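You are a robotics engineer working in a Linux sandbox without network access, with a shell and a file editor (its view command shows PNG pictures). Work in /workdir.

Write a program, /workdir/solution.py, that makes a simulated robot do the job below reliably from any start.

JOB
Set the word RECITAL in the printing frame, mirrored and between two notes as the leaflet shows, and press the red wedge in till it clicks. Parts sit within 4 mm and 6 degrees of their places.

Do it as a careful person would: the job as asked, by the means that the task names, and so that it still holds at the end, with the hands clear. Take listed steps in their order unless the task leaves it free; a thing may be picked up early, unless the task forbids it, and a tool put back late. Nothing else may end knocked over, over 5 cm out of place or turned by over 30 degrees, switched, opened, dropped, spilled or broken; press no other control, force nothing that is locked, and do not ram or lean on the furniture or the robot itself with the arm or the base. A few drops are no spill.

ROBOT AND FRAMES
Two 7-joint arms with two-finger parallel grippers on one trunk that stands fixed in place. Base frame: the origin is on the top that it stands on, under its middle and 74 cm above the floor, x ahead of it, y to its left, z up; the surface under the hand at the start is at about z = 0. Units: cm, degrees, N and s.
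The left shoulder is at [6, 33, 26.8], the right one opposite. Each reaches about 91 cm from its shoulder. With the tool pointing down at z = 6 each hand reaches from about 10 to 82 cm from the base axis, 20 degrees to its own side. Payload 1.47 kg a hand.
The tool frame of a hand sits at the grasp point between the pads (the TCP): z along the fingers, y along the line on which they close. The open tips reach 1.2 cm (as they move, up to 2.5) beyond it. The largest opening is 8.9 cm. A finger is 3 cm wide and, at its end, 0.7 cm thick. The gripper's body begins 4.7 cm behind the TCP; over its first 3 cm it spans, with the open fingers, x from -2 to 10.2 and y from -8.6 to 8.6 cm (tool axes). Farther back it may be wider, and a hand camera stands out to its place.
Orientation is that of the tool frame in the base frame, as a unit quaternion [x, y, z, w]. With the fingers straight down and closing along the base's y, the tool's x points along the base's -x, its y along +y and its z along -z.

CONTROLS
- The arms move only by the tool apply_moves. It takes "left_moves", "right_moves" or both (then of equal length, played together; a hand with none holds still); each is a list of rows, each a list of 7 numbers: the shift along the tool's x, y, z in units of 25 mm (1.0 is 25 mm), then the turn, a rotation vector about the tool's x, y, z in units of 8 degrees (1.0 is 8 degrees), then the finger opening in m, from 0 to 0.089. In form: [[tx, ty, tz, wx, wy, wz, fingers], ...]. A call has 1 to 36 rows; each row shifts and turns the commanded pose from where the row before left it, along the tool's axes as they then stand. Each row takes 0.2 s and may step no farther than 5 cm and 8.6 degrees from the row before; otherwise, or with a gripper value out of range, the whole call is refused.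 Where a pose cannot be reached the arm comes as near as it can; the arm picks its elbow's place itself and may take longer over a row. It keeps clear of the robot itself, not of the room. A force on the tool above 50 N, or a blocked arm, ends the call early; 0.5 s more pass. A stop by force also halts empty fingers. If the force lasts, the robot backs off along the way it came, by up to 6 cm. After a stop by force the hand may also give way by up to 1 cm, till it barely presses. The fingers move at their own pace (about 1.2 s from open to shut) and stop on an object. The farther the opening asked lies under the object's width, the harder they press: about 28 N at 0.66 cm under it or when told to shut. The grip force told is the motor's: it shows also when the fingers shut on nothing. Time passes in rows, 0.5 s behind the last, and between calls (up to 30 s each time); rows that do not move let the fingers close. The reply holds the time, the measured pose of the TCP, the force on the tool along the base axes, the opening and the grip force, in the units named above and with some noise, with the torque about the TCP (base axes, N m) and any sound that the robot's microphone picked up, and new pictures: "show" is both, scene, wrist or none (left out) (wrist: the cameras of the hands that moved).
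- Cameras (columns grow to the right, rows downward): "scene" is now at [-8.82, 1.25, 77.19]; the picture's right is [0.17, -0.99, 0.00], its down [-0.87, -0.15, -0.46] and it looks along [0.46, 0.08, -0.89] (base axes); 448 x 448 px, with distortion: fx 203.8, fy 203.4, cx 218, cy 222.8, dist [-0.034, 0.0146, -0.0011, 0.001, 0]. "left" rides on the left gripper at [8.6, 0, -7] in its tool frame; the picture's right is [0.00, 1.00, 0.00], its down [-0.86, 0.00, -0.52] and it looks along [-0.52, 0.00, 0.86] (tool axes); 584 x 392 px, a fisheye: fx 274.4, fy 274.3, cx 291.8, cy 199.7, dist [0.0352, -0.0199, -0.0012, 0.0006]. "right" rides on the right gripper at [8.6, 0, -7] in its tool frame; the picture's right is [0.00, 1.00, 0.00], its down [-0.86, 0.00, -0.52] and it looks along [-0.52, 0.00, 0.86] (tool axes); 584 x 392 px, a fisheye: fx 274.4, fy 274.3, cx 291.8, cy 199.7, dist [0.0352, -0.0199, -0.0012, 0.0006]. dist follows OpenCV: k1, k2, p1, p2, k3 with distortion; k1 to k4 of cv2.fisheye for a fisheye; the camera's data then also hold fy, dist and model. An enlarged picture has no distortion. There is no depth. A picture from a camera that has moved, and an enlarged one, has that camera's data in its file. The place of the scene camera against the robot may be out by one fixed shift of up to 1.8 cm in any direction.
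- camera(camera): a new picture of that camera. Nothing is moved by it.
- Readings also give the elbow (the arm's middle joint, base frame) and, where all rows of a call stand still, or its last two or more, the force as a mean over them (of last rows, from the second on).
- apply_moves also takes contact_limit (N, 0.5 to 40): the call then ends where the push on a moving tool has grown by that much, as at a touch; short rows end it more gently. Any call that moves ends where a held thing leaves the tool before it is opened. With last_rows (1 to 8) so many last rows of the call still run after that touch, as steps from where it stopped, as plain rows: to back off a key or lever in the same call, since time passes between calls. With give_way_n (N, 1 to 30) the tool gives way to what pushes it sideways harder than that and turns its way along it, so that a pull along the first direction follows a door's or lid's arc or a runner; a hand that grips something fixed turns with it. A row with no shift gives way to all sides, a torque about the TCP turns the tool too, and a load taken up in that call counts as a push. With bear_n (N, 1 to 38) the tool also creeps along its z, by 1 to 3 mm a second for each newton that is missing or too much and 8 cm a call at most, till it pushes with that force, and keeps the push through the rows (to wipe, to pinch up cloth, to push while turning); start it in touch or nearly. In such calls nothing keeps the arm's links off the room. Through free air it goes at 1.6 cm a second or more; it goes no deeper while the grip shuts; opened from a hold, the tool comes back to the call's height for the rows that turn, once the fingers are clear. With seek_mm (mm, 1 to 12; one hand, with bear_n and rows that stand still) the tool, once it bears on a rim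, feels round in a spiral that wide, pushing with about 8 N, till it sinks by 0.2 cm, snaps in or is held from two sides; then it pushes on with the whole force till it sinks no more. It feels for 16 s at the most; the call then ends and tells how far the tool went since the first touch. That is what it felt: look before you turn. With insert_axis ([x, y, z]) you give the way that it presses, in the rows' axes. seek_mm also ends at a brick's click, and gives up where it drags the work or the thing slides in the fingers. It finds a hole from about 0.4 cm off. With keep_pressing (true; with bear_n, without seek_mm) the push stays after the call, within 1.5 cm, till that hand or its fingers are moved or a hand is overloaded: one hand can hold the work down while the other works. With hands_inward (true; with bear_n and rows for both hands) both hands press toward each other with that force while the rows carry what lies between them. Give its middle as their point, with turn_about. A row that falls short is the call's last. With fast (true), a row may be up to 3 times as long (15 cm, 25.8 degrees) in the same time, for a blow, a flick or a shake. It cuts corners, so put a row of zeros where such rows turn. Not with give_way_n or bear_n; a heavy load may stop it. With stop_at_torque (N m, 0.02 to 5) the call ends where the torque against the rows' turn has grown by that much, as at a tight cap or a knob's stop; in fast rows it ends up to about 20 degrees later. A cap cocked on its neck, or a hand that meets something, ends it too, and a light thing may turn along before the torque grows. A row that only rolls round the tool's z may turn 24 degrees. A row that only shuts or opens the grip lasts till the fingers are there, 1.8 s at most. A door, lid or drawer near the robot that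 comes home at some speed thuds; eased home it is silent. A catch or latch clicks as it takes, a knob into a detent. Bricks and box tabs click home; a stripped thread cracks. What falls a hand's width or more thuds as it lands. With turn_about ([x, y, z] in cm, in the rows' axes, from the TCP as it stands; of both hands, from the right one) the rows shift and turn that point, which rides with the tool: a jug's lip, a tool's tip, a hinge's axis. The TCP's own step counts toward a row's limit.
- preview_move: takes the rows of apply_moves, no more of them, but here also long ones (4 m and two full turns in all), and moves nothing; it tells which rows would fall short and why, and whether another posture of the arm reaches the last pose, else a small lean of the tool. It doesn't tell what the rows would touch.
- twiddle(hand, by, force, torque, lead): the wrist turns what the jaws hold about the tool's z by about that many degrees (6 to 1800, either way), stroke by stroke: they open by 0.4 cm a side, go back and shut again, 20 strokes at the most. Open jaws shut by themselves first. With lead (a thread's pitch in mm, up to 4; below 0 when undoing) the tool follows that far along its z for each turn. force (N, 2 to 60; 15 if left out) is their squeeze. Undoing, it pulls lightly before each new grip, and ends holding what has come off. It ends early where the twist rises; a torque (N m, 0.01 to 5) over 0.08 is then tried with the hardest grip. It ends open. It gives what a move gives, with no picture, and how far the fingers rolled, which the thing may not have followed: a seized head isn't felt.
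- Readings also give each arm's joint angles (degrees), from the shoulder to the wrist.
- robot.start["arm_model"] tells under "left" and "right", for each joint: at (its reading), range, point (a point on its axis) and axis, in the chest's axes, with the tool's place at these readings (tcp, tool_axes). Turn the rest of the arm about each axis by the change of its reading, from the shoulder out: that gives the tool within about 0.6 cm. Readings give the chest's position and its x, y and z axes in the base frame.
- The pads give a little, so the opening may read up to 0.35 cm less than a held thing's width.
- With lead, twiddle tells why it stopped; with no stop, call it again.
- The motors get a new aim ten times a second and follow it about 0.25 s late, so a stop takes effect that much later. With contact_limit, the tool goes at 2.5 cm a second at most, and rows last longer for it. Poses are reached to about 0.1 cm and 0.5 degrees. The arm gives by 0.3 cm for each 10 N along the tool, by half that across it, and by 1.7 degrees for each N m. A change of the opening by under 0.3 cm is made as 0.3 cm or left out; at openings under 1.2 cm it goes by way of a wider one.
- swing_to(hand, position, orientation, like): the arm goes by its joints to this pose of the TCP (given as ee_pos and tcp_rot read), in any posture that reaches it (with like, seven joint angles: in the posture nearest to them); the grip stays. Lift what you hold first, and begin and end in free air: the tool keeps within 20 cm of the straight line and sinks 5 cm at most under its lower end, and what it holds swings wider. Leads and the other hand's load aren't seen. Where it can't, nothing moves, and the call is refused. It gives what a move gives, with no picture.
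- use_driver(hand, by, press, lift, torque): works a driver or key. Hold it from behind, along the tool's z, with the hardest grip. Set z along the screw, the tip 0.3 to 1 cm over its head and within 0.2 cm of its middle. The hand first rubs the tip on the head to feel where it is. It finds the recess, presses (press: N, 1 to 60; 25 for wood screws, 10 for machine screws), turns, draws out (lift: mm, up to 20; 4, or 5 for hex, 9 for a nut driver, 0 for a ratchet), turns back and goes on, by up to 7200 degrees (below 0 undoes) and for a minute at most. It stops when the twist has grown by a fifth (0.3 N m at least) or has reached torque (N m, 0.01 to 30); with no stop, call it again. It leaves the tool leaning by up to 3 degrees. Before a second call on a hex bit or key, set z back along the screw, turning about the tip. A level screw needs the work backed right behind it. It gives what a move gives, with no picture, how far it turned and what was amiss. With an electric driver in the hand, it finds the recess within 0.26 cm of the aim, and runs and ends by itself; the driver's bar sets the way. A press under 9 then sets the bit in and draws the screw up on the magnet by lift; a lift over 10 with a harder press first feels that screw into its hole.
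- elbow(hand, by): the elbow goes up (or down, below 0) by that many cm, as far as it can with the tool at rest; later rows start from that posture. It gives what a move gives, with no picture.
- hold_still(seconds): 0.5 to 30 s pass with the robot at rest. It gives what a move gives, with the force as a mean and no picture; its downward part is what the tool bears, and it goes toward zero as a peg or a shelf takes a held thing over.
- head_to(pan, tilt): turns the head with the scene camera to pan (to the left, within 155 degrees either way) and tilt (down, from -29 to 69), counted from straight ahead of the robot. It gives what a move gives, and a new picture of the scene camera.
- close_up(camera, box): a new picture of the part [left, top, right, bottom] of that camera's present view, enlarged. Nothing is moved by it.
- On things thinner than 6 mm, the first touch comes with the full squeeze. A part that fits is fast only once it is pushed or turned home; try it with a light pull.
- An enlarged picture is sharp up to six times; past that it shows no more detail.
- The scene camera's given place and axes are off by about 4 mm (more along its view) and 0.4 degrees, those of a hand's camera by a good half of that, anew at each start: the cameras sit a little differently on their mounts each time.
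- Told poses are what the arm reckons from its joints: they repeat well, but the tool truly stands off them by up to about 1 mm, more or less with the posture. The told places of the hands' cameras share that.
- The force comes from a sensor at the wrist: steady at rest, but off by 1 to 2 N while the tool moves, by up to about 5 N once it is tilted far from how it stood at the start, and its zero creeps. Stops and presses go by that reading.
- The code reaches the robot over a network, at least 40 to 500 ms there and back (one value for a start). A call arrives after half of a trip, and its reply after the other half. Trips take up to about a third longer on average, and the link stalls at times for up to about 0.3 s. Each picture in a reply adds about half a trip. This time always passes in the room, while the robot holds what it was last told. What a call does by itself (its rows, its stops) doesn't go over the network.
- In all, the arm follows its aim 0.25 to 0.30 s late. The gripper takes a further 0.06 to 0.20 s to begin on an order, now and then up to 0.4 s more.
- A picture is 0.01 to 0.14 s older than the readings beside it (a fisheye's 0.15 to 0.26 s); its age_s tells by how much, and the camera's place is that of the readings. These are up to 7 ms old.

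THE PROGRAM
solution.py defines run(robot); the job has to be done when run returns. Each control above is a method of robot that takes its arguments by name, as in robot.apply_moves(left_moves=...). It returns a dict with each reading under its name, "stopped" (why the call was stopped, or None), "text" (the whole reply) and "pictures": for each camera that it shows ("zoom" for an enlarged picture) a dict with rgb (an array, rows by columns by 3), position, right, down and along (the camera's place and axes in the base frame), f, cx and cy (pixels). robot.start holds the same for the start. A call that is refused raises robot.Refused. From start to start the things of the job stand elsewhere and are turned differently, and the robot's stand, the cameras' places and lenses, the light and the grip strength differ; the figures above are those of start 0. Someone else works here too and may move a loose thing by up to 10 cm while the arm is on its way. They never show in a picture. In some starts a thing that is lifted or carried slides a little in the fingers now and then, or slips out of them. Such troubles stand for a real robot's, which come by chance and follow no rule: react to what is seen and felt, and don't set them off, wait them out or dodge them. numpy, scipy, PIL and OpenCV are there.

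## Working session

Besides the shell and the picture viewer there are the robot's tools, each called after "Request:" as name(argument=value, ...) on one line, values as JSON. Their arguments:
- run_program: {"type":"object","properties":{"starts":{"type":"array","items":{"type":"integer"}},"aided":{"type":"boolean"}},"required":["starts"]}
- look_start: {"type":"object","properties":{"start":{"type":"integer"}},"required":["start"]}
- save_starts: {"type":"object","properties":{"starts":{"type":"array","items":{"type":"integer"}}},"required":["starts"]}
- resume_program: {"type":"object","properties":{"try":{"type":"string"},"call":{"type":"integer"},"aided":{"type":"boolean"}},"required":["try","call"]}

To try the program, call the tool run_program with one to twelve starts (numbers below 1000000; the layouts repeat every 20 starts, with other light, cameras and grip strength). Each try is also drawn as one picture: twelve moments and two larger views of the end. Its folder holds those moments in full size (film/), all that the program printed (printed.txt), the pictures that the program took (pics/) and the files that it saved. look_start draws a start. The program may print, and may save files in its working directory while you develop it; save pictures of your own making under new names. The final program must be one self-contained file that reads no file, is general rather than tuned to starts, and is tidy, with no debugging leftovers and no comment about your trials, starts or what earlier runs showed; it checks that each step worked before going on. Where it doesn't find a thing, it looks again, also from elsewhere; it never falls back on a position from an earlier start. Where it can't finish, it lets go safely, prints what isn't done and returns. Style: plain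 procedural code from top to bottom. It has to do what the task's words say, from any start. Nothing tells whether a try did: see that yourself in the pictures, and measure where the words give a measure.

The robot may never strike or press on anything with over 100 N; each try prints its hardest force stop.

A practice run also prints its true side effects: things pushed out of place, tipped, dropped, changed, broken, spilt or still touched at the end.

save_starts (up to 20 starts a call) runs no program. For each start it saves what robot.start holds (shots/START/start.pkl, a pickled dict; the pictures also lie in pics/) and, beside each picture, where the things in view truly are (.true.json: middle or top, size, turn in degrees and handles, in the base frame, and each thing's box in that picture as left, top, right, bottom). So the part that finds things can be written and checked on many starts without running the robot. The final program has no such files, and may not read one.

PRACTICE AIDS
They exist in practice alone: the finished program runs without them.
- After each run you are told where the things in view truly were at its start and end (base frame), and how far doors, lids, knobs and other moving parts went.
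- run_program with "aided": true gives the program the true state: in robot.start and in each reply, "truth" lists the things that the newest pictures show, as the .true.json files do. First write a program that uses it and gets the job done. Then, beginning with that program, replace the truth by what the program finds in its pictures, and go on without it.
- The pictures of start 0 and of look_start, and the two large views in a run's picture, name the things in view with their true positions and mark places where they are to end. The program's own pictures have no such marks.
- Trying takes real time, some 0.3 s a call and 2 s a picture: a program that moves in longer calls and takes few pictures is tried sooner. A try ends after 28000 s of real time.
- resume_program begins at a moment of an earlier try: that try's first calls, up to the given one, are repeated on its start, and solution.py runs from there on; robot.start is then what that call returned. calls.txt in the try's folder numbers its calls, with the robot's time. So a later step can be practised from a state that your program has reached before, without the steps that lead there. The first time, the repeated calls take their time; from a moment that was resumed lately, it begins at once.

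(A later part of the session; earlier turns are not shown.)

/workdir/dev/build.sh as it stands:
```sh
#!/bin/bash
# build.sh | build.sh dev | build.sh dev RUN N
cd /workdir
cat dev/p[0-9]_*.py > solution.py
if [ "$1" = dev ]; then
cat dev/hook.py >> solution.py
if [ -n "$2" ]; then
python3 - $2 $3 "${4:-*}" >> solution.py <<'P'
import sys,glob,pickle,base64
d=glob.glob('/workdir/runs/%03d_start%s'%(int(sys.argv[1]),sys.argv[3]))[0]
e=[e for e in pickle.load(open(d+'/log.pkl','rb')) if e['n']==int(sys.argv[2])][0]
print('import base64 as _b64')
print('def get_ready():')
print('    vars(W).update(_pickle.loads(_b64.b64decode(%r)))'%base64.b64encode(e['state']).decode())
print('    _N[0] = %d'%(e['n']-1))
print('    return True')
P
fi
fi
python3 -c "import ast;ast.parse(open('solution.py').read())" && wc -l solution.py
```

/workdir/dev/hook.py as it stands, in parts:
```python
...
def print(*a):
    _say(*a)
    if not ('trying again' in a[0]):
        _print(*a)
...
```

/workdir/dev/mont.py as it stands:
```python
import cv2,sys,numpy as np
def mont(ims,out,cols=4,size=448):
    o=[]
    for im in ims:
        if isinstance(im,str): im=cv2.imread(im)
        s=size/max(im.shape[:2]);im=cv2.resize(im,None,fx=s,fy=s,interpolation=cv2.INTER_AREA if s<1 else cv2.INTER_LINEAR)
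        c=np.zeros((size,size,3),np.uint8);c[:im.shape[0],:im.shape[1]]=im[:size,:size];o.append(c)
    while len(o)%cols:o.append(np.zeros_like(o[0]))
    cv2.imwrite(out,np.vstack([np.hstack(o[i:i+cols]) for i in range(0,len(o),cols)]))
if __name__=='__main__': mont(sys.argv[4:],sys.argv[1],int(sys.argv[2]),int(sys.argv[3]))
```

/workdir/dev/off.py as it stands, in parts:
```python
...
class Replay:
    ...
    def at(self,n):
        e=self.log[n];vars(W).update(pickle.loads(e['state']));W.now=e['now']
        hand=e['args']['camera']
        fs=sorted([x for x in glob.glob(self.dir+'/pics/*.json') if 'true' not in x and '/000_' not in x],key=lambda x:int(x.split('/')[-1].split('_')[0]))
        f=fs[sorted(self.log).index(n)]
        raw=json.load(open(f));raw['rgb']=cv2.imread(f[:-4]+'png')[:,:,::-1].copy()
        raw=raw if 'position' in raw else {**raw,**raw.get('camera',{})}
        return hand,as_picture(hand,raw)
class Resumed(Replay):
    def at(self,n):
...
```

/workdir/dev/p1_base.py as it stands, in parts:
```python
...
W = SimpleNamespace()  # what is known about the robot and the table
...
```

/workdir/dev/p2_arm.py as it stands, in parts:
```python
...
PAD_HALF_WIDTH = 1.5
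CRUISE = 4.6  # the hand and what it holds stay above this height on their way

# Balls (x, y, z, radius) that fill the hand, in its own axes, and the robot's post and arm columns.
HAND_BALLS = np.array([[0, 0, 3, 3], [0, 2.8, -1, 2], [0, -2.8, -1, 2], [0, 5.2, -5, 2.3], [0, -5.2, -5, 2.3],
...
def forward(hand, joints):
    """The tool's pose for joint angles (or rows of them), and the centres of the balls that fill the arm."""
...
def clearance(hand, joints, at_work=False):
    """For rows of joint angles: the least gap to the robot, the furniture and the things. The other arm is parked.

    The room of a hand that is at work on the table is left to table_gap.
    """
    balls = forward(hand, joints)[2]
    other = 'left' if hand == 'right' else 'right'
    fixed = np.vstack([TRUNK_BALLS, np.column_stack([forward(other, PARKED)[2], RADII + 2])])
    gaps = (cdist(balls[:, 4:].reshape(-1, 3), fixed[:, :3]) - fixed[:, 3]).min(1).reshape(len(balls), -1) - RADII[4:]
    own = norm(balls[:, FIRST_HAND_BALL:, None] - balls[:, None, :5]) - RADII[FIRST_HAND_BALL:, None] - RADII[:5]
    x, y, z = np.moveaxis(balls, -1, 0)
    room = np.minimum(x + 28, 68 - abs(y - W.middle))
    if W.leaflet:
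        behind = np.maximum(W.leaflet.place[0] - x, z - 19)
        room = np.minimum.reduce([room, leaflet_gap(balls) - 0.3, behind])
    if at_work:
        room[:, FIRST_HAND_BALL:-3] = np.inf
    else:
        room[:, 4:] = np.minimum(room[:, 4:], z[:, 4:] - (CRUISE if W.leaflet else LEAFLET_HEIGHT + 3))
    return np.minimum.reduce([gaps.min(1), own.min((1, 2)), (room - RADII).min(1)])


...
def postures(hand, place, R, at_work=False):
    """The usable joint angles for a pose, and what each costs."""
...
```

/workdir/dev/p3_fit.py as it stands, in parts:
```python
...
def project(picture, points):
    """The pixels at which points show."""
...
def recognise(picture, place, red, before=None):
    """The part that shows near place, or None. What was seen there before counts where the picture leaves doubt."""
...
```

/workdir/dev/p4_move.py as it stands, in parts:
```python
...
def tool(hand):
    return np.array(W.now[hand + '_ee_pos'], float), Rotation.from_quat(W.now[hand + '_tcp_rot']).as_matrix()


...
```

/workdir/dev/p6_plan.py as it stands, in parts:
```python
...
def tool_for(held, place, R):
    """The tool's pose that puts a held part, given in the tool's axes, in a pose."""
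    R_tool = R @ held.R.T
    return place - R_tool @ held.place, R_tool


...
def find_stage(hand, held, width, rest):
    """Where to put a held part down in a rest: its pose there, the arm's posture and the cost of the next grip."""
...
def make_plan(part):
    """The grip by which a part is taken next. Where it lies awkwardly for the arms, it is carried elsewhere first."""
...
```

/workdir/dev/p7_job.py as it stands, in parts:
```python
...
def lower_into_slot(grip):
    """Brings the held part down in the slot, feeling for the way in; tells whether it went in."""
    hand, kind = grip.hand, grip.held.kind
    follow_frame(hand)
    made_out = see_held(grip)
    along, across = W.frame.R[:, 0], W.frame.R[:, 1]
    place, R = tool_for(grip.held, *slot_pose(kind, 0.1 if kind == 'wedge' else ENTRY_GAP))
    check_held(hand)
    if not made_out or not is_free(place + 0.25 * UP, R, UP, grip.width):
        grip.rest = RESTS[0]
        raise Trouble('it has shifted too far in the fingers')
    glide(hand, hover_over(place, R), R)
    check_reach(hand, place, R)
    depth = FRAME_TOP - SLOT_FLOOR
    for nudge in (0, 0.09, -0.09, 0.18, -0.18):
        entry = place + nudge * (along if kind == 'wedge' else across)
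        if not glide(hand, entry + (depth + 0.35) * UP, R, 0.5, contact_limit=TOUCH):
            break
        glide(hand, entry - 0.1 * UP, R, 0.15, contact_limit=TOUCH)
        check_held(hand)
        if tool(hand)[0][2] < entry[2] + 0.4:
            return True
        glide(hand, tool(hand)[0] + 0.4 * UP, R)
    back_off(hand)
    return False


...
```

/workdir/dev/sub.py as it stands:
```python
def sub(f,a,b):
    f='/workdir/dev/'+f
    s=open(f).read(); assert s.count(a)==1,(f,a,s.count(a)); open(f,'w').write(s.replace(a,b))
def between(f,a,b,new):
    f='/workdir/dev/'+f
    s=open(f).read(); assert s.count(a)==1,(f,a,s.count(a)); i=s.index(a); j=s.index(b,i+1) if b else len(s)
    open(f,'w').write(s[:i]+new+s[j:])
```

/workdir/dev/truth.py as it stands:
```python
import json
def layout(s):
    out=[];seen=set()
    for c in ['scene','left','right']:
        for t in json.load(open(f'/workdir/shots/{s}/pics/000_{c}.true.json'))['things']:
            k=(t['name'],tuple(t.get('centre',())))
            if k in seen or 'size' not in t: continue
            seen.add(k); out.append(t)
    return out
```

```bash
cd /workdir && cat > v/a.py <<'E'
exec(open('/workdir/dev/off.py').read())
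R=Replay(14,8)
h,p=R.at(205)
print(W.middle,W.leaflet.place,[b.place for b in W.boards],W.frame.place)
part=recognise(p,np.array([34.62,25.06,1.4]),False)
plan=make_plan(part)
print(plan.hand,plan.joints,plan.cost)
W.now['right_joint angles']=plan.joints
st=find_stage(plan.hand,plan.held,plan.width,plan.rest)
print(st.part.place,st.joints)
pl,Rr=tool_for(plan.held,st.part.place,st.part.R)
print(pl,Rr)
j,c=postures('right',pl,Rr,True)
for jj,cc in list(zip(j,c)):
    b=forward('right',jj)[2]
    print(jj.round(),round(cc,1),b[4],b[8])
for t in json.load(open('shots/8/pics/000_scene.true.json'))['things']: print(t)
E
python3 v/a.py | cut -c1-250
```

```text
19.599999999999973 [57.33 20.49  0.  ] [array([28.67, 45.6 ,  0.  ]), array([28.33, -5.73,  0.  ])] [25.83 19.04  0.  ]
right [  45.09   29.83   23.93  107.49  -59.11   30.39 -102.  ] 8.361652723822498
[ 34.  -20.4   1. ] [ -18.12   13.98    8.56  136.52   41.13   79.58 -156.  ]
[ 34.97 -22.07   2.23] [[-0.25  0.87 -0.43]
 [ 0.43  0.5   0.75]
 [ 0.87  0.   -0.5 ]]
[   6.   28.  -15.  133.   50.   78. -168.] 1.8 [ 24.11 -32.38  50.41] [ 42.43 -38.17  21.02]
[  -6.   27.   -3.  134.   46.   74. -165.] 1.3 [ 23.7  -35.06  50.64] [ 42.12 -38.4   20.94]
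[ -17.   27.    9.  134.   42.   71. -162.] 1.0 [ 23.26 -37.52  50.63] [ 41.82 -38.64  20.84]
[ -27.   28.   18.  135.   38.   68. -159.] 1.4 [ 22.8  -39.79  50.42] [ 41.53 -38.89  20.73]
{'name': 'printing frame', 'centre': [26.0, 19.0, 0.8], 'size': [23.1, 6.9, 1.6], 'yaw': -88.0, 'tilt': 0, 'foot_top_z': [0.0, 1.6], 'box': [188, 230, 251, 268]}
{'name': 'music note block', 'centre': [37.1, 34.0, 0.9], 'size': [1.7, 3.4, 2.3], 'yaw': -81.0, 'tilt': 90, 'foot_top_z': [0.0, 1.7], 'box': [194, 209, 202, 218]}
{'name': 'letter l block', 'centre': [33.1, 0.1, 1.8], 'size': [2.0, 3.4, 2.3], 'yaw': 76.0, 'tilt': 0, 'foot_top_z': [0.6, 2.9], 'box': [268, 245, 278, 257]}
{'name': 'letter a block', 'centre': [36.7, 45.2, 1.8], 'size': [2.8, 3.4, 2.3], 'yaw': 59.0, 'tilt': 0, 'foot_top_z': [0.6, 2.9]}
{'name': 'letter t block', 'centre': [6.3, 50.5, 1.2], 'size': [2.6, 3.4, 2.3], 'yaw': 152.0, 'tilt': 0, 'foot_top_z': [0.0, 2.3]}
{'name': 'letter i block', 'centre': [35.3, 52.0, 1.8], 'size': [1.2, 3.4, 2.3], 'yaw': 38.0, 'tilt': 0, 'foot_top_z': [0.6, 2.9]}
{'name': 'letter c block', 'centre': [20.0, -10.7, 1.8], 'size': [2.3, 3.4, 2.3], 'yaw': 142.0, 'tilt': 0, 'foot_top_z': [0.6, 2.9], 'box': [286, 290, 298, 303]}
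{'name': 'letter e block', 'centre': [41.0, -2.7, 1.4], 'size': [2.2, 3.4, 2.3], 'yaw': -171.0, 'tilt': 18, 'foot_top_z': [0.0, 2.9], 'box': [281, 234, 291, 243]}
{'name': 'letter r block', 'centre': [17.9, 35.3, 1.6], 'size': [2.4, 3.4, 2.3], 'yaw': 100.0, 'tilt': 20, 'foot_top_z': [0.0, 3.2], 'box': [166, 242, 176, 254]}
{'name': 'music note block', 'centre': [37.5, -11.6, 1.8], 'size': [1.7, 3.4, 2.3], 'yaw': -54.0, 'tilt': 0, 'foot_top_z': [0.6, 2.9], 'box': [302, 248, 312, 260]}
{'name': 'red locking wedge', 'centre': [19.7, -4.9, 1.4], 'size': [1.6, 3.2, 3.4], 'yaw': -174.0, 'tilt': 90, 'foot_top_z': [0.6, 2.2], 'box': [269, 283, 281, 296]}
{'name': 'type setting leaflet', 'centre': [57.4, 21.5, 13.3], 'size': [42.0, 19.3, 26.5], 'yaw': -87.0, 'tilt': 0, 'foot_top_z': [0.0, 26.5], 'box': [193, 120, 301, 221]}
{'name': 'second type board', 'centre': [28.5, -5.5, 0.3], 'size': [19.0, 22.0, 0.6], 'yaw': -90.0, 'tilt': 0, 'foot_top_z': [0.0, 0.6], 'box': [247, 235, 316, 310]}
{'name': 'first type board', 'centre': [28.5, 45.5, 0.3], 'size': [19.0, 22.0, 0.6], 'yaw': -90.0, 'tilt': 0, 'foot_top_z': [0.0, 0.6], 'box': [163, 200, 196, 249]}
{'name': 'letter f block', 'centre': [28.5, 41.5, 1.8], 'size': [1.8, 3.4, 2.3], 'yaw': -90.0, 'tilt': 0, 'foot_top_z': [0.6, 2.9]}
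```

View /workdir/runs/014_start8/film.png

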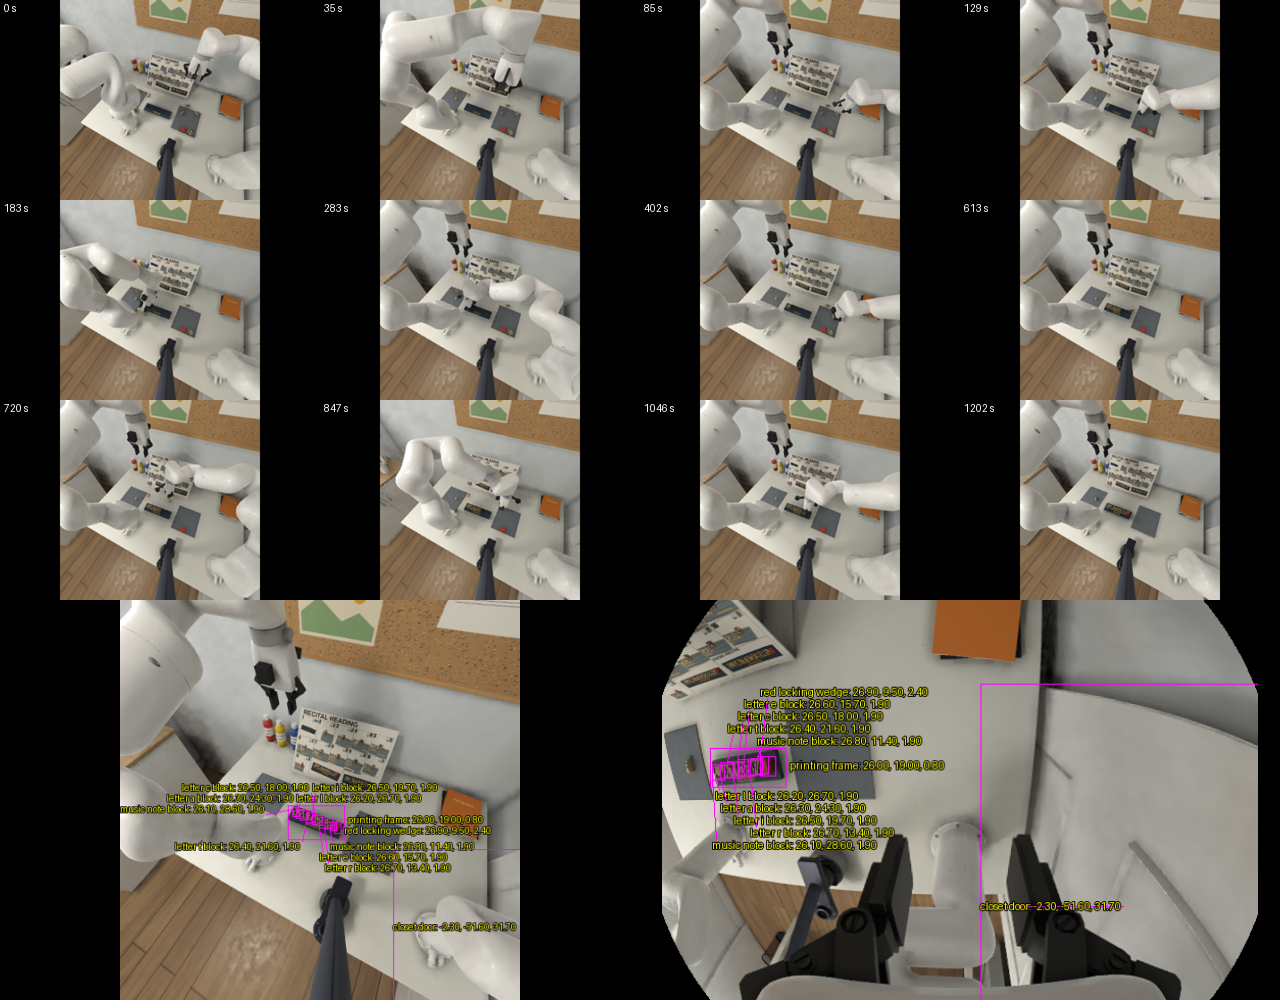

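```bash
cd /workdir && grep -l closet shots/*/pics/*.true.json | head -30; python3 - <<'E'
import json,glob
for s in range(20):
    seen=set()
    fr=None
    for f in glob.glob(f'/workdir/shots/{s}/pics/*.true.json'):
        for t in json.load(open(f))['things']:
            n=t['name']
            if n=='printing frame': fr=t['centre']
            if 'block' in n or 'wedge' in n or 'board' in n or 'leaflet' in n or 'frame' in n: continue
            if n in seen: continue
            seen.add(n); print(s,{k:v for k,v in t.items() if k!='box'})
    print(s,'frame',fr)
E
grep -h -o '"name": "closet[^}]*}' runs/014_start8/pics/*.true.json | sort | uniq | cut -c1-300 | head -5; ls runs/014_start8/film
```

```text
shots/5/pics/000_left.true.json
shots/5/pics/000_right.true.json
shots/5/pics/000_scene.true.json
0 {'name': 'blue paint bottle', 'centre': [63.0, 33.1, 7.8], 'size': [5.2, 5.2, 15.6], 'yaw': -68.0, 'tilt': 0, 'foot_top_z': [0.0, 15.6]}
0 frame [22.4, 5.3, 0.8]
1 {'name': 'blue paint bottle', 'centre': [58.0, 18.1, 7.8], 'size': [5.2, 5.2, 15.6], 'yaw': -68.0, 'tilt': 0, 'foot_top_z': [0.0, 15.6]}
1 {'name': 'orange jotter', 'centre': [51.5, -66.5, 1.8], 'size': [14.8, 21.0, 1.2], 'yaw': -95.0, 'tilt': 0, 'foot_top_z': [1.2, 2.4]}
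1 frame [16.5, -8.5, 0.8]
2 {'name': 'blue paint bottle', 'centre': [68.0, 23.1, 7.8], 'size': [5.2, 5.2, 15.6], 'yaw': -68.0, 'tilt': 0, 'foot_top_z': [0.0, 15.6]}
2 frame [30.8, -2.7, 0.8]
3 {'name': 'blue paint bottle', 'centre': [68.0, 23.1, 7.8], 'size': [5.2, 5.2, 15.6], 'yaw': -68.0, 'tilt': 0, 'foot_top_z': [0.0, 15.6]}
3 frame [25.1, -4.1, 0.8]
4 {'name': 'blue paint bottle', 'centre': [68.0, 18.1, 7.8], 'size': [5.2, 5.2, 15.6], 'yaw': -68.0, 'tilt': 0, 'foot_top_z': [0.0, 15.6]}
4 frame [28.8, -8.3, 0.8]
5 {'name': 'closet door', 'centre': [-7.3, -76.6, 31.7], 'handles': [[-44.0, -72.4, 26.0]], 'moves': 'slides', 'axis': [1.0, 0.0, 0.0], 'now': 88.0, 'shut_open': [0.0, 88.0]}
5 {'name': 'blue paint bottle', 'centre': [58.0, 23.1, 7.8], 'size': [5.2, 5.2, 15.6], 'yaw': -68.0, 'tilt': 0, 'foot_top_z': [0.0, 15.6]}
5 {'name': 'yellow paint bottle', 'centre': [56.8, 31.3, 7.8], 'size': [5.2, 5.2, 15.6], 'yaw': -82.0, 'tilt': 0, 'foot_top_z': [0.0, 15.6]}
5 frame [21.0, -4.3, 0.8]
6 {'name': 'blue paint bottle', 'centre': [63.0, 23.1, 7.8], 'size': [5.2, 5.2, 15.6], 'yaw': -68.0, 'tilt': 0, 'foot_top_z': [0.0, 15.6]}
6 frame [23.9, -5.1, 0.8]
7 {'name': 'orange jotter', 'centre': [61.5, -61.5, 1.8], 'size': [14.8, 21.0, 1.2], 'yaw': -95.0, 'tilt': 0, 'foot_top_z': [1.2, 2.4]}
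7 frame [25.7, -8.8, 0.8]
8 frame [26.0, 19.0, 0.8]
9 {'name': 'orange jotter', 'centre': [61.5, -61.5, 1.8], 'size': [14.8, 21.0, 1.2], 'yaw': -95.0, 'tilt': 0, 'foot_top_z': [1.2, 2.4]}
9 frame [32.4, -5.1, 0.8]
10 {'name': 'blue paint bottle', 'centre': [68.0, 23.1, 7.8], 'size': [5.2, 5.2, 15.6], 'yaw': -68.0, 'tilt': 0, 'foot_top_z': [0.0, 15.6]}
10 frame [27.9, -6.3, 0.8]
11 {'name': 'blue paint bottle', 'centre': [68.0, 23.1, 7.8], 'size': [5.2, 5.2, 15.6], 'yaw': -68.0, 'tilt': 0, 'foot_top_z': [0.0, 15.6]}
11 frame [27.2, -3.5, 0.8]
12 {'name': 'blue paint bottle', 'centre': [63.0, 18.1, 7.8], 'size': [5.2, 5.2, 15.6], 'yaw': -68.0, 'tilt': 0, 'foot_top_z': [0.0, 15.6]}
12 frame [20.3, -8.9, 0.8]
13 {'name': 'blue paint bottle', 'centre': [68.0, 28.1, 7.8], 'size': [5.2, 5.2, 15.6], 'yaw': -68.0, 'tilt': 0, 'foot_top_z': [0.0, 15.6]}
13 frame [25.1, -3.1, 0.8]
14 {'name': 'orange jotter', 'centre': [56.5, -61.5, 1.8], 'size': [14.8, 21.0, 1.2], 'yaw': -95.0, 'tilt': 0, 'foot_top_z': [1.2, 2.4]}
14 {'name': 'black jotter', 'centre': [56.5, -61.5, 0.6], 'size': [14.8, 21.0, 1.2], 'yaw': -87.0, 'tilt': 0, 'foot_top_z': [0.0, 1.2]}
14 frame [20.2, -6.5, 0.8]
15 {'name': 'blue paint bottle', 'centre': [68.0, 33.1, 7.8], 'size': [5.2, 5.2, 15.6], 'yaw': -68.0, 'tilt': 0, 'foot_top_z': [0.0, 15.6]}
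15 frame [31.6, 3.5, 0.8]
16 {'name': 'blue paint bottle', 'centre': [63.0, 23.1, 7.8], 'size': [5.2, 5.2, 15.6], 'yaw': -68.0, 'tilt': 0, 'foot_top_z': [0.0, 15.6]}
16 frame [21.0, -4.5, 0.8]
17 {'name': 'blue paint bottle', 'centre': [68.0, 23.1, 7.8], 'size': [5.2, 5.2, 15.6], 'yaw': -68.0, 'tilt': 0, 'foot_top_z': [0.0, 15.6]}
17 frame [25.3, -3.3, 0.8]
18 {'name': 'blue paint bottle', 'centre': [63.0, 28.1, 7.8], 'size': [5.2, 5.2, 15.6], 'yaw': -68.0, 'tilt': 0, 'foot_top_z': [0.0, 15.6]}
18 frame [23.1, 0.3, 0.8]
19 frame [22.7, 15.0, 0.8]
00_0s.png
01_35s.png
02_85s.png
03_129s.png
04_183s.png
05_283s.png
06_402s.png
07_613s.png
08_720s.png
09_847s.png
10_1046s.png
11_1202s.pnggrep: runs/014_start8/pics/*.true.json: No such file or directory
```

```bash
cd /workdir && cat > v/a.py <<'E'
exec(open('/workdir/dev/off.py').read())
R=Replay(14,8)
ns=[n for n,e in R.log.items() if e['name']=='camera' and e['args']['camera']=='right']
print(ns)
ims=[]
for n in ns[:4]:
    h,p=R.at(n)
    im=p.rgb[:,:,::-1].copy()
    for y,col in ((-51.6,(0,0,255)),(-47.4,(0,255,0))):
        for x in (0,20,30,40,50):
            pts=np.array([[x,y,z] for z in np.linspace(0,50,26)])
            for q in project(p,pts):
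                cv2.circle(im,tuple(int(v) for v in q),1,col,-1)
    ims.append(im)
cv2.imwrite('v/a.png',np.vstack([np.hstack(ims[:2]),np.hstack(ims[2:4])]))
E
python3 v/a.py
```

```text
[24, 43, 46, 50, 63, 160, 238, 287, 422, 542, 605]
```

View /workdir/v/a.png

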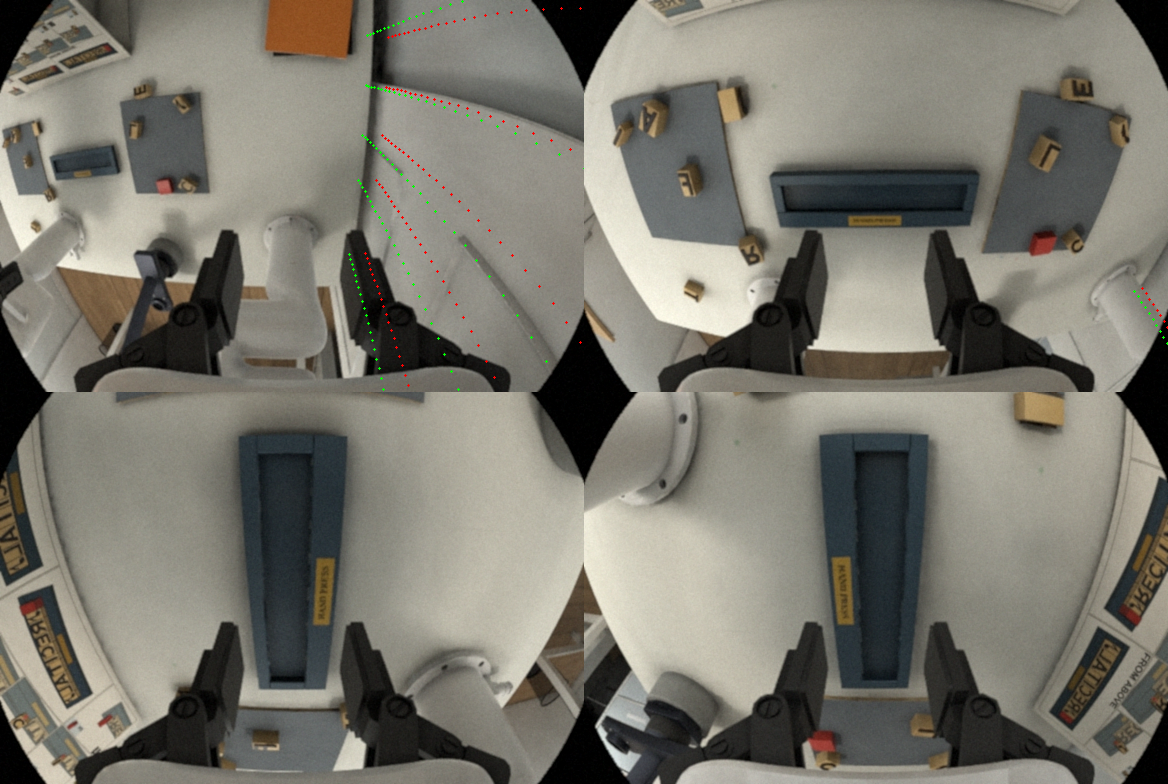

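```bash
cd /workdir && cat > v/a.py <<'E'
import cv2,numpy as np
ims=[cv2.resize(cv2.imread(f'/workdir/shots/{s}/pics/000_scene.png'),None,fx=1.2,fy=1.2) for s in (1,19,12,8)]
cv2.imwrite('v/a.png',np.vstack([np.hstack(ims[:2]),np.hstack(ims[2:4])]))
E
python3 v/a.py
```

```text
(no output)
```

View /workdir/v/a.png

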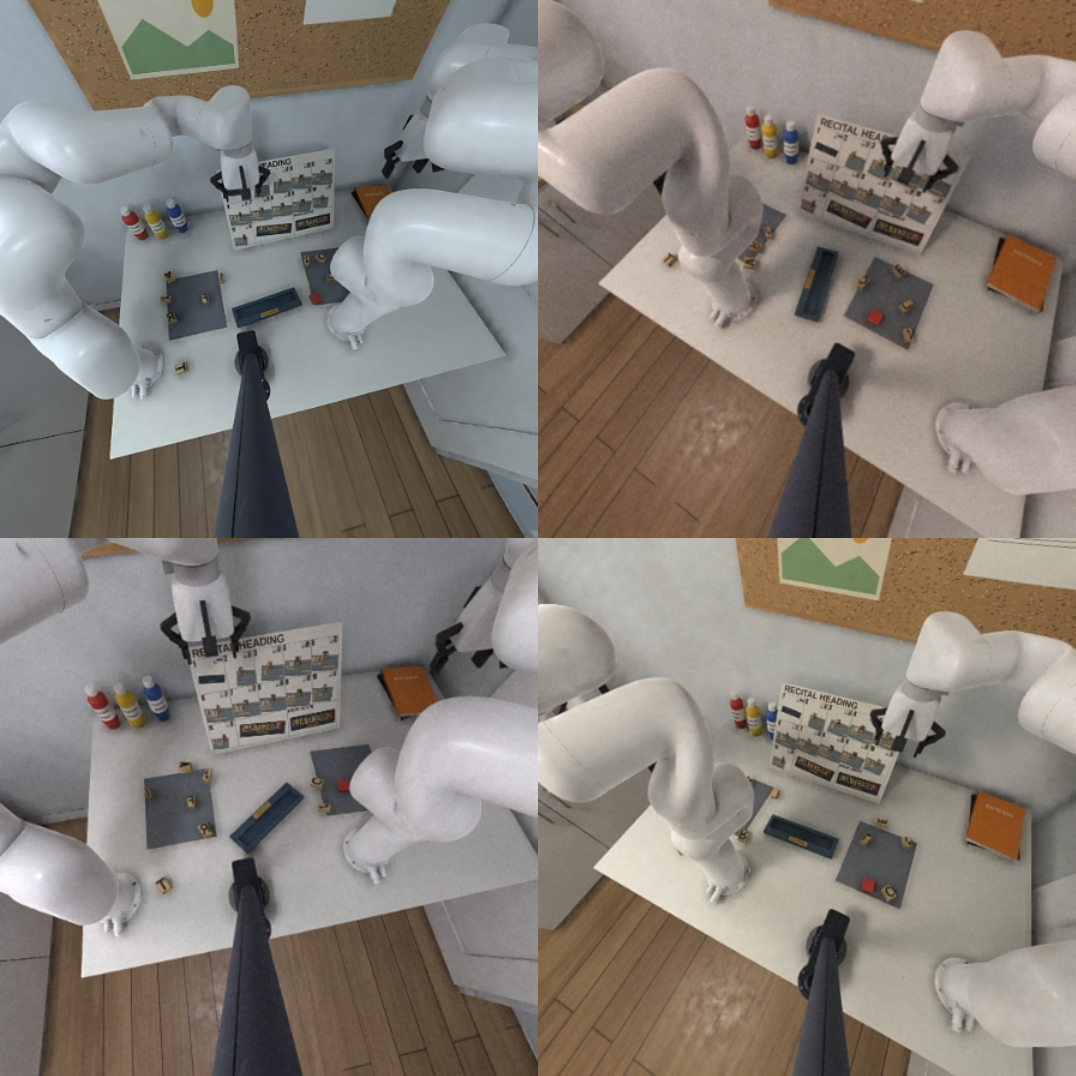

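```bash
cd /workdir && grep -n -A40 "plan wedge ('[a-z]*', 'set'" runs/014_start9/printed.txt | tail -60 | cut -c1-220; for r in runs/01[1-4]_*; do echo $r; grep -A3 "held.* wedge" $r/printed.txt | grep -E "lowered|stopped" | cut -c1-200; done; cat dev/t2.py
```

```text
120:[388 655] plan wedge ('right', 'set', 'cost 9.3 tilt 0', array([ 57.,  35.,  15.,  89., -10.,  57.,  45.]))
121-[396 667] examine r [28.  24.   2.3] d9 -> wedge [28.01 24.01  2.3 ] yaw 30.1 rest 0 lean 0.0 misfit 0.000 lead 0.19 TRUE [28.1, 24.1, 2.3] yaw 30.0 tilt 0
122:[396 667] plan wedge ('right', 'set', 'cost 8.2 tilt 0', array([ 57.,  35.,  15.,  89., -10.,  57.,  45.]))
123-[405 681] frame (array([32.32, -5.12]), '-158.85')  TRUE [32.4, -5.1, 0.8] yaw -159.0 tilt 0
124-[406 681] held True [-0.1   0.04  3.18] [-0.   -0.66 -0.  ] planned [ 0.   -0.    3.18] width 3.20 wedge [23.75 -8.98  8.01] yaw -159.3 rest 0 lean 0.8 misfit -1.000 lead 0.00 TRUE [23.9, -8.9, 8.0] yaw 21.0 tilt 0
125-[410 686]   stopped apply_moves in row 8 (right hand):  was asked; the  [23.78, -8.97, 6.09] [-1.0, -0.5, 1.0]
126-[413 690]   stopped apply_moves in row 8 (right hand):  was asked; the  [23.7, -8.97, 6.11] [0.2, -0.2, 0.9]
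127-[416 694]   stopped apply_moves in row 8 (right hand):  was asked; the  [23.82, -8.9, 6.08] [-0.6, -0.7, 0.8]
128-[419 698]   stopped apply_moves in row 8 (right hand):  was asked; the  [23.73, -8.9, 6.12] [3.3, 0.0, 0.1]
129-[422 703]   stopped apply_moves in row 7 (right hand):  was asked; the  [23.85, -8.89, 6.1] [-1.0, -0.3, 0.3]
130-[424 707] lowered False [-0.04  0.06  5.64] z 11.25 [0.0, 0.2, -0.4]
131-[425 707] frame (array([32.36, -5.1 ]), '-159.00')  TRUE [32.4, -5.1, 0.8] yaw -159.0 tilt 0
132-[426 707] held True [-0.14  0.05  3.42] [-0.   -5.31 -0.  ] planned [ 0.   -0.    3.18] width 3.20 wedge [23.83 -9.    7.82] yaw -159.1 rest 0 lean 4.7 misfit -1.000 lead 0.00 TRUE [23.8, -8.9, 7.7] yaw 21.0 tilt 4
133-[430 712]   stopped apply_moves in row 8 (right hand):  was asked; the  [23.5, -9.0, 6.08] [-0.5, -0.1, 0.8]
134-[430 714] lowered True [0.13 0.02 0.23] z 6.08 [-0.5, -0.1, 0.8]
135-[433 717] in slot (array([0.14, 0.02, 0.11]), array([-0.43,  2.14, -0.46])) wedge [23.68 -8.99  2.54] yaw -159.5 rest 0 lean 2.2 misfit 0.031 lead 0.00 TRUE [23.7, -8.9, 2.5] yaw 21.0 tilt 0
136-[436 720] frame (array([32.36, -5.11]), '-158.98')  TRUE [32.4, -5.1, 0.8] yaw -159.0 tilt 0
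137-[437 720]   press [23.74, -8.92, 11.21] [-0.2, 0.3, 0.0]
138-[439 722]   press [23.73, -8.88, 8.04] [0.0, 0.5, 0.2]
139-[441 726]   stopped apply_moves in row 11 (right hand):  was asked; the [23.79, -8.94, 6.66] [0.1, 0.4, 0.5]
140-[441 726]   press [23.79, -8.94, 6.66] [0.1, 0.4, 0.5]
141-[442 729]   press [23.8, -8.93, 6.65] [-0.5, -0.3, 2.6]
142-[443 730]   press [23.83, -8.96, 6.65] [-0.9, 0.0, 4.9]
143-[444 732]   press [23.81, -8.9, 6.64] [-1.4, -1.5, 9.8]
144-[445 733]   press [23.84, -8.89, 6.64] [-3.3, -2.4, 12.6]
145-[446 734]   press [23.81, -8.91, 6.63] [-2.6, -1.8, 14.2]
146-[447 736]   press [23.82, -8.9, 6.62] [-3.2, -1.9, 16.5]
147-[448 737]   press [23.75, -8.96, 6.55] [-1.9, -4.1, 17.6]
148-[448 737]   text: heard: snap
149-[449 738]   press [23.6, -9.16, 10.49] [-0.2, 0.2, -0.3]
150-[456 750] frame (array([32.43, -5.1 ]), '-159.22')  TRUE [32.4, -5.1, 0.8] yaw -159.0 tilt 0
151-[457 750] in slot (array([-0.02, -0.06,  0.02]), array([ 0.77, -1.04, -0.  ])) note [41.42 -2.16  1.9 ] yaw -159.2 rest 0 lean 1.3 misfit 0.001 lead 0.00 TRUE [41.5, -2.1, 1.9] yaw -159.0 tilt 0
152-[458 750] in slot (array([-0.02, -0.05,  0.05]), array([ 0.48, -0.79,  0.22])) L [39.7  -2.82  1.93] yaw -159.0 rest 0 lean 0.9 misfit 0.001 lead 0.00 TRUE [39.7, -2.8, 1.9] yaw -159.0 tilt 0
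153-[459 750] in slot (array([-0.04, -0.02,  0.06]), array([ 0.69,  0.39, -0.13])) A [37.47 -3.7   1.94] yaw -159.4 rest 0 lean 0.8 misfit 0.001 lead 0.00 TRUE [37.5, -3.6, 1.9] yaw -159.0 tilt 0
154-[460 750] in slot (array([-0.03, -0.03,  0.01]), array([ 0.18, -0.53,  0.29])) T [34.94 -4.66  1.89] yaw -158.9 rest 0 lean 0.6 misfit 0.000 lead 0.00 TRUE [35.0, -4.6, 1.9] yaw -159.0 tilt 0
155-[461 750] in slot (array([ 0.02, -0.  ,  0.  ]), array([ 0.44, -2.49,  0.09])) I [33.13 -5.37  1.88] yaw -159.1 rest 0 lean 2.5 misfit 0.001 lead 0.00 TRUE [33.2, -5.3, 1.9] yaw 21.0 tilt 0
156-[462 750] in slot (array([-0.05, -0.02,  0.03]), array([0.85, 1.06, 0.21])) C [31.55 -5.95  1.91] yaw -159.0 rest 0 lean 1.4 misfit 0.001 lead 0.00 TRUE [31.6, -5.9, 1.9] yaw -159.0 tilt 0
157-[463 750] in slot (array([-0.05, -0.  , -0.  ]), array([ 0.29, -0.18,  0.14])) E [29.46 -6.76  1.88] yaw -159.1 rest 0 lean 0.3 misfit 0.001 lead 0.00 TRUE [29.5, -6.8, 1.9] yaw -159.0 tilt 0
158-[464 750] in slot (array([-0.04, -0.02,  0.02]), array([ 0.37, -0.06, -0.14])) R [27.28 -7.56  1.9 ] yaw -159.4 rest 0 lean 0.4 misfit 0.001 lead 0.00 TRUE [27.4, -7.5, 1.9] yaw -159.0 tilt 0
159-[465 750] in slot (array([-0.01, -0.01,  0.04]), array([ 0.84, -0.59, -0.3 ])) note [25.35 -8.31  1.92] yaw -159.5 rest 0 lean 1.0 misfit 0.003 lead 0.00 TRUE [25.4, -8.3, 1.9] yaw -159.0 tilt 0
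160-[466 750] in slot (array([ 0.14,  0.02, -0.01]), array([1.02, 0.33, 1.01])) wedge [23.67 -8.98  2.42] yaw -158.2 rest 0 lean 1.1 misfit 0.020 lead 0.00 TRUE [23.7, -9.0, 2.4] yaw 21.0 tilt 0
161-Done: the row is set and the wedge has clicked.
162-[468 759] real time 744
runs/011_start0
[559 1037]   stopped apply_moves stopped in row 7 (left hand): the force on the tool changed by as much [19.45, -4.14, 6.47] [-0.8, 0.7, -0.6]
[560 1041] lowered 0 None z 11.23 [-0.7, 0.5, -1.6]
[566 1047]   stopped apply_moves stopped in row 8 (left hand): the force on the tool changed by as much [19.5, -4.02, 6.16] [-0.7, 1.0, -0.7]
[566 1049] lowered 0 [ 0.03 -0.   -0.05] z 6.16 [-0.7, 1.0, -0.7]
runs/012_start0
[380 679]   stopped apply_moves in row 9 (left hand):  was asked; the c [19.62, -3.64, 5.66] [-0.1, 0.7, -0.3]
[380 682] lowered True [ 0.02 -0.03  0.06] z 5.66 [-0.1, 0.7, -0.3]
runs/013_start1
[459 664]   stopped apply_moves in row 9 (left hand):  was asked; the c [18.17, -17.97, 5.64] [0.4, 0.4, 0.9]
[459 666] lowered True [ 0.06 -0.08  0.07] z 5.64 [0.4, 0.4, 0.9]
runs/013_start2
[333 516]   stopped apply_moves in row 9 (left hand):  was asked; the c [21.33, -3.15, 5.81] [-0.7, 0.2, 0.7]
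[333 519] lowered True [0.11 0.   0.11] z 5.81 [-0.7, 0.2, 0.7]
runs/013_start3
runs/013_start6
runs/014_start15
[474 768]   stopped apply_moves in row 9 (right hand):  was asked; the  [29.46, -5.73, 5.6] [1.2, -0.8, 0.1]
[474 771] lowered True [ 0.14 -0.    0.05] z 5.60 [1.2, -0.8, 0.1]
runs/014_start3
runs/014_start4
[350 547]   stopped apply_moves in row 9 (left hand):  was asked; the c [21.49, -14.3, 5.81] [-0.7, -0.2, 0.4]
[350 550] lowered True [ 0.1  -0.    0.12] z 5.81 [-0.7, -0.2, 0.4]
runs/014_start5
[461 732] lowered True [0.1  0.   0.01] z 5.61 [-0.5, -0.8, 2.4]
runs/014_start6
runs/014_start7
[365 691] lowered True [0.13 0.02 0.02] z 5.64 [-0.8, -1.6, 1.7]
runs/014_start8
[673 1149]   stopped apply_moves in row 9 (left hand):  was asked; the c [26.92, 9.55, 5.78] [-0.3, 0.6, -0.2]
[673 1152] lowered True [0.15 0.05 0.11] z 5.78 [-0.3, 0.6, -0.2]
runs/014_start9
[410 686]   stopped apply_moves in row 8 (right hand):  was asked; the  [23.78, -8.97, 6.09] [-1.0, -0.5, 1.0]
[413 690]   stopped apply_moves in row 8 (right hand):  was asked; the  [23.7, -8.97, 6.11] [0.2, -0.2, 0.9]
[416 694]   stopped apply_moves in row 8 (right hand):  was asked; the  [23.82, -8.9, 6.08] [-0.6, -0.7, 0.8]
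[430 712]   stopped apply_moves in row 8 (right hand):  was asked; the  [23.5, -9.0, 6.08] [-0.5, -0.1, 0.8]
[430 714] lowered True [0.13 0.02 0.23] z 6.08 [-0.5, -0.1, 0.8]
exec(open('/workdir/dev/off.py').read())
KN={'music':'note','red':'wedge'}
def world(s):
    L=layout(s)
    g=lambda n:[t for t in L if n in t['name']]
    W.frame=flat_thing(*g('frame')[0]['centre'][:2],g('frame')[0]['yaw'])
    W.leaflet=flat_thing(*g('leaflet')[0]['centre'][:2],g('leaflet')[0]['yaw'])
    W.boards=[flat_thing(*t['centre'][:2],t['yaw']+90) for t in g('board')]
    W.middle=W.frame.place[1];W.refused=[];W.row=[];W.loose=[];W.blocked=[]
    W.now={h+'_joint angles':PARKED for h in SIDE}
    for t in L:
        n=t['name'].split()
        k=KN.get(n[0]) or (n[1].upper() if n[0]=='letter' else None)
        if not k: continue
        R=turn(2,t['yaw'])
        if t['tilt']>45: R=R@turn(1,90)
        z=t['foot_top_z'][0]+lowest(k,R)
        if 3<t['tilt']%90<87: z=0.6+lowest(k,R)
        W.loose.append(make_part(k,[*t['centre'][:2],z],R))
if __name__=='__main__':
  for s in map(int,sys.argv[1:]):
    world(s)
    print('layout',s,W.frame.place)
    for k in STEPS:
        c=[p for p in W.loose if p.kind==k]
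        if not c:
            print('  ',k,'not in truth');p=make_part(k,*slot_pose(k));p.in_row=True;W.row.append(p);continue
        part=c[0];txt=''
        t0=time.time()
        for it in range(4):
            plan=make_plan(part)
            if not plan: txt+=' NO PLAN %s'%part.place;break
            h=plan.hand
            r=find_route(h,PARKED,plan.joints,False)
            txt+=' | %s %s c%.1f tilt%.0f q%s r%s'%(h[0],'set' if plan.rest is None else 'flip' if rest_of(plan.rest)!=rest_of(part.R) else 'CARRY',plan.cost,np.degrees(np.arcsin(plan.R[2,0])),plan.joints.astype(int),r and len(r))
            forget(part)
            if plan.rest is None:
                q=reach(h,*tool_for(plan.held,*slot_pose(k)))[1]
                r=find_route(h,plan.joints,q,False);txt+=' slot %s r%s'%(q.astype(int),r and len(r));break
            st=find_stage(h,plan.held,plan.width,plan.rest);part,q=st.part,st.joints;W.loose.append(part)
            r=find_route(h,plan.joints,q,False);txt+=' stage %s r%s'%(part.place,r and len(r))
        forget(part)
        p=make_part(k,*slot_pose(k));p.in_row=True;W.row.append(p)
        print('  ',k,'%.1fs'%(time.time()-t0),c[0].place[:2],txt)
```

```bash
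cd /workdir && python3 - <<'E'
import sys; sys.path.insert(0,'dev')
from sub import *
sub('p2_arm.py',"""    room = np.minimum(x + 28, 68 - abs(y - W.middle))
""","""    room = np.minimum.reduce([x + ROOM_BEHIND, W.middle + ROOM_LEFT - y, y - W.middle + ROOM_RIGHT])
""")
sub('p2_arm.py',"""CRUISE = 4.6  # the hand and what it holds stay above this height on their way
""","""CRUISE = 4.6  # the hand and what it holds stay above this height on their way
ROOM_BEHIND, ROOM_LEFT, ROOM_RIGHT = 28, 68, 62  # free of furniture: behind the robot, and beside the work's middle
""")
sub('p7_job.py',"""        if tool(hand)[0][2] < entry[2] + 0.4:
""","""        if tool(hand)[0][2] < entry[2] + (0.62 if kind == 'wedge' else 0.45):
""")
E
python3 dev/t2.py 8 19 | cut -c1-330; dev/build.sh dev
```

```text
layout 8 [26. 19.  0.]
   note 0.3s [37.1 34. ]  | l flip c6.8 tilt-30 q[ 19  -8  -2 148 -32  58 -42] r1 stage [36. 19.  1.] r1 | r set c11.2 tilt0 q[ 55  33   6  90  -4  56 153] r1 slot [ 62  40  13  79  -9  60 -15] r1
   L 0.0s [33.1  0.1]  | r set c10.5 tilt0 q[ 36   3  14 134  -1  42 156] r1 slot [ 59  37  14  85 -10  58 -15] r1
   A 0.0s [36.7 45.2]  | l set c13.5 tilt0 q[-25 -15   3 154   1  41  36] r1 slot [  0 -49  29 172  26  55 -84] r1
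   T 0.4s [ 6.3 50.5]  | l CARRY c10.3 tilt-35 q[-97 -24 -20 162  13  69  30] r1 stage [36. 19.  1.] r1 | r set c9.1 tilt0 q[ 46  32  15  93 -10  55 -54] r1 slot [ 58  28  12  99  -7  53 -18] r1
   I 0.1s [35.3 52. ]  | l set c10.7 tilt0 q[-13 -10 -19 148  -5  41   9] r1 slot [ 29 -35   6 168   5  47 -57] r1
   C 0.0s [ 20.  -10.7]  | l set c11.1 tilt0 q[ 61   6  11 129  -1  43  36] r1 slot [ 27 -33  10 167   8  46 123] r1
   E 0.0s [41.  -2.7]  | r set c7.8 tilt0 q[ 35   7   5 128   0  43  33] r1 slot [ 53  18  14 113  -6  48 -21] r1
   R 0.5s [17.9 35.3]  | l CARRY c8.8 tilt-35 q[ -9 -23   0 162   0  76   0] r1 stage [36. 19.  1.] r1 | l set c9.4 tilt0 q[ 13 -15  10 153   4  41  51] r1 slot [ 36 -25   8 162   5  43 -48] r1
   note 0.0s [ 37.5 -11.6]  | r set c8.5 tilt0 q[ 33  -6   0 144   0  41 -93] r1 slot [ 47  11  17 123  -4  45 -24] r1
   wedge 0.8s [19.7 -4.9]  | l flip c10.8 tilt-25 q[ 28  -2  53 142 -34  43 -66] r1 stage [36.  19.   1.7] r2 | r set c8.2 tilt0 q[ 47  32  14  92  -9  55 -24] r1 slot [ 43  10  21 125  -5  44 -24] r1
layout 19 [22.7 15.   0. ]
   note 0.0s [29.5 36.7]  | l set c11.8 tilt0 q[ -8 -37   1 170   0  47 129] r1 slot [ 19 -22  15 159   8  42  39] r1
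   L 0.0s [ 28.3 -10.1]  | r set c9.0 tilt0 q[ 44 -19   1 157   0  42 -12] r1 slot [ 51  22  14 108  -6  49  57] r1
   A 0.5s [17.5 35.5]  | l CARRY c7.1 tilt-35 q[-17 -25  -3 163   3  76   6] r1 stage [30. 29.  1.] r1 | l set c12.3 tilt0 q[   9  -37    0  169    0   47 -111] r1 slot [ 33 -28   5 164   3  44  48] r1
   T 0.0s [ 6.3 57.6]  | l set c13.9 tilt0 q[-72 -39 -19 169 -16  49  12] r1 slot [ 31 -33  13 166  10  46  48] r1
   I 0.1s [37.7 52.7]  | l set c10.7 tilt0 q[-19  -8 -13 147  -3  41 -63] r1 slot [ 35 -37  15 169  12  48  51] r1
   C 0.0s [29.   3.6]  | r set c9.6 tilt0 q[ 75   2 -17 135   0  42 -15] r1 slot [ 60  13  12 120  -3  46  63] r1
   E 0.0s [37.7 -4.1]  | r set c9.9 tilt0 q[  0   2  42 135  -2  42  69] r1 slot [ 58  12  16 122  -4  45  66] r1
   R 0.7s [23.2 37.2]  | l CARRY c6.8 tilt-18 q[-10 -33  -1 165  -2  65  -3] r1 stage [28. 29.  1.] r1 | r set c11.0 tilt0 q[64 43 10 73 -7 63 75] r3 slot [ 55  10  21 125  -5  44  69] r1
   note 0.0s [ 20.7 -13.4]  | r set c12.4 tilt0 q[ 31 -39  27 168  22  50  96] r1 slot [ 70   8   9 127  -1  44  69] r1
   wedge 3.5s [20.9 -3.7]  | l CARRY c6.6 tilt0 q[ 69  -3  -1 141   0  41  66] r1 stage [28.  29.   0.8] r1 | r flip c10.8 tilt-25 q[  36   35   38  104  -52   29 -132] r1 stage [ 34.  -19.    1.7] r2 | r set c9.2 tilt0 q[ 27 -19  -1 157   0  42 -63] r1 slot [ 57   8  23 128  -4  44  72] r1
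1686 solution.py
```

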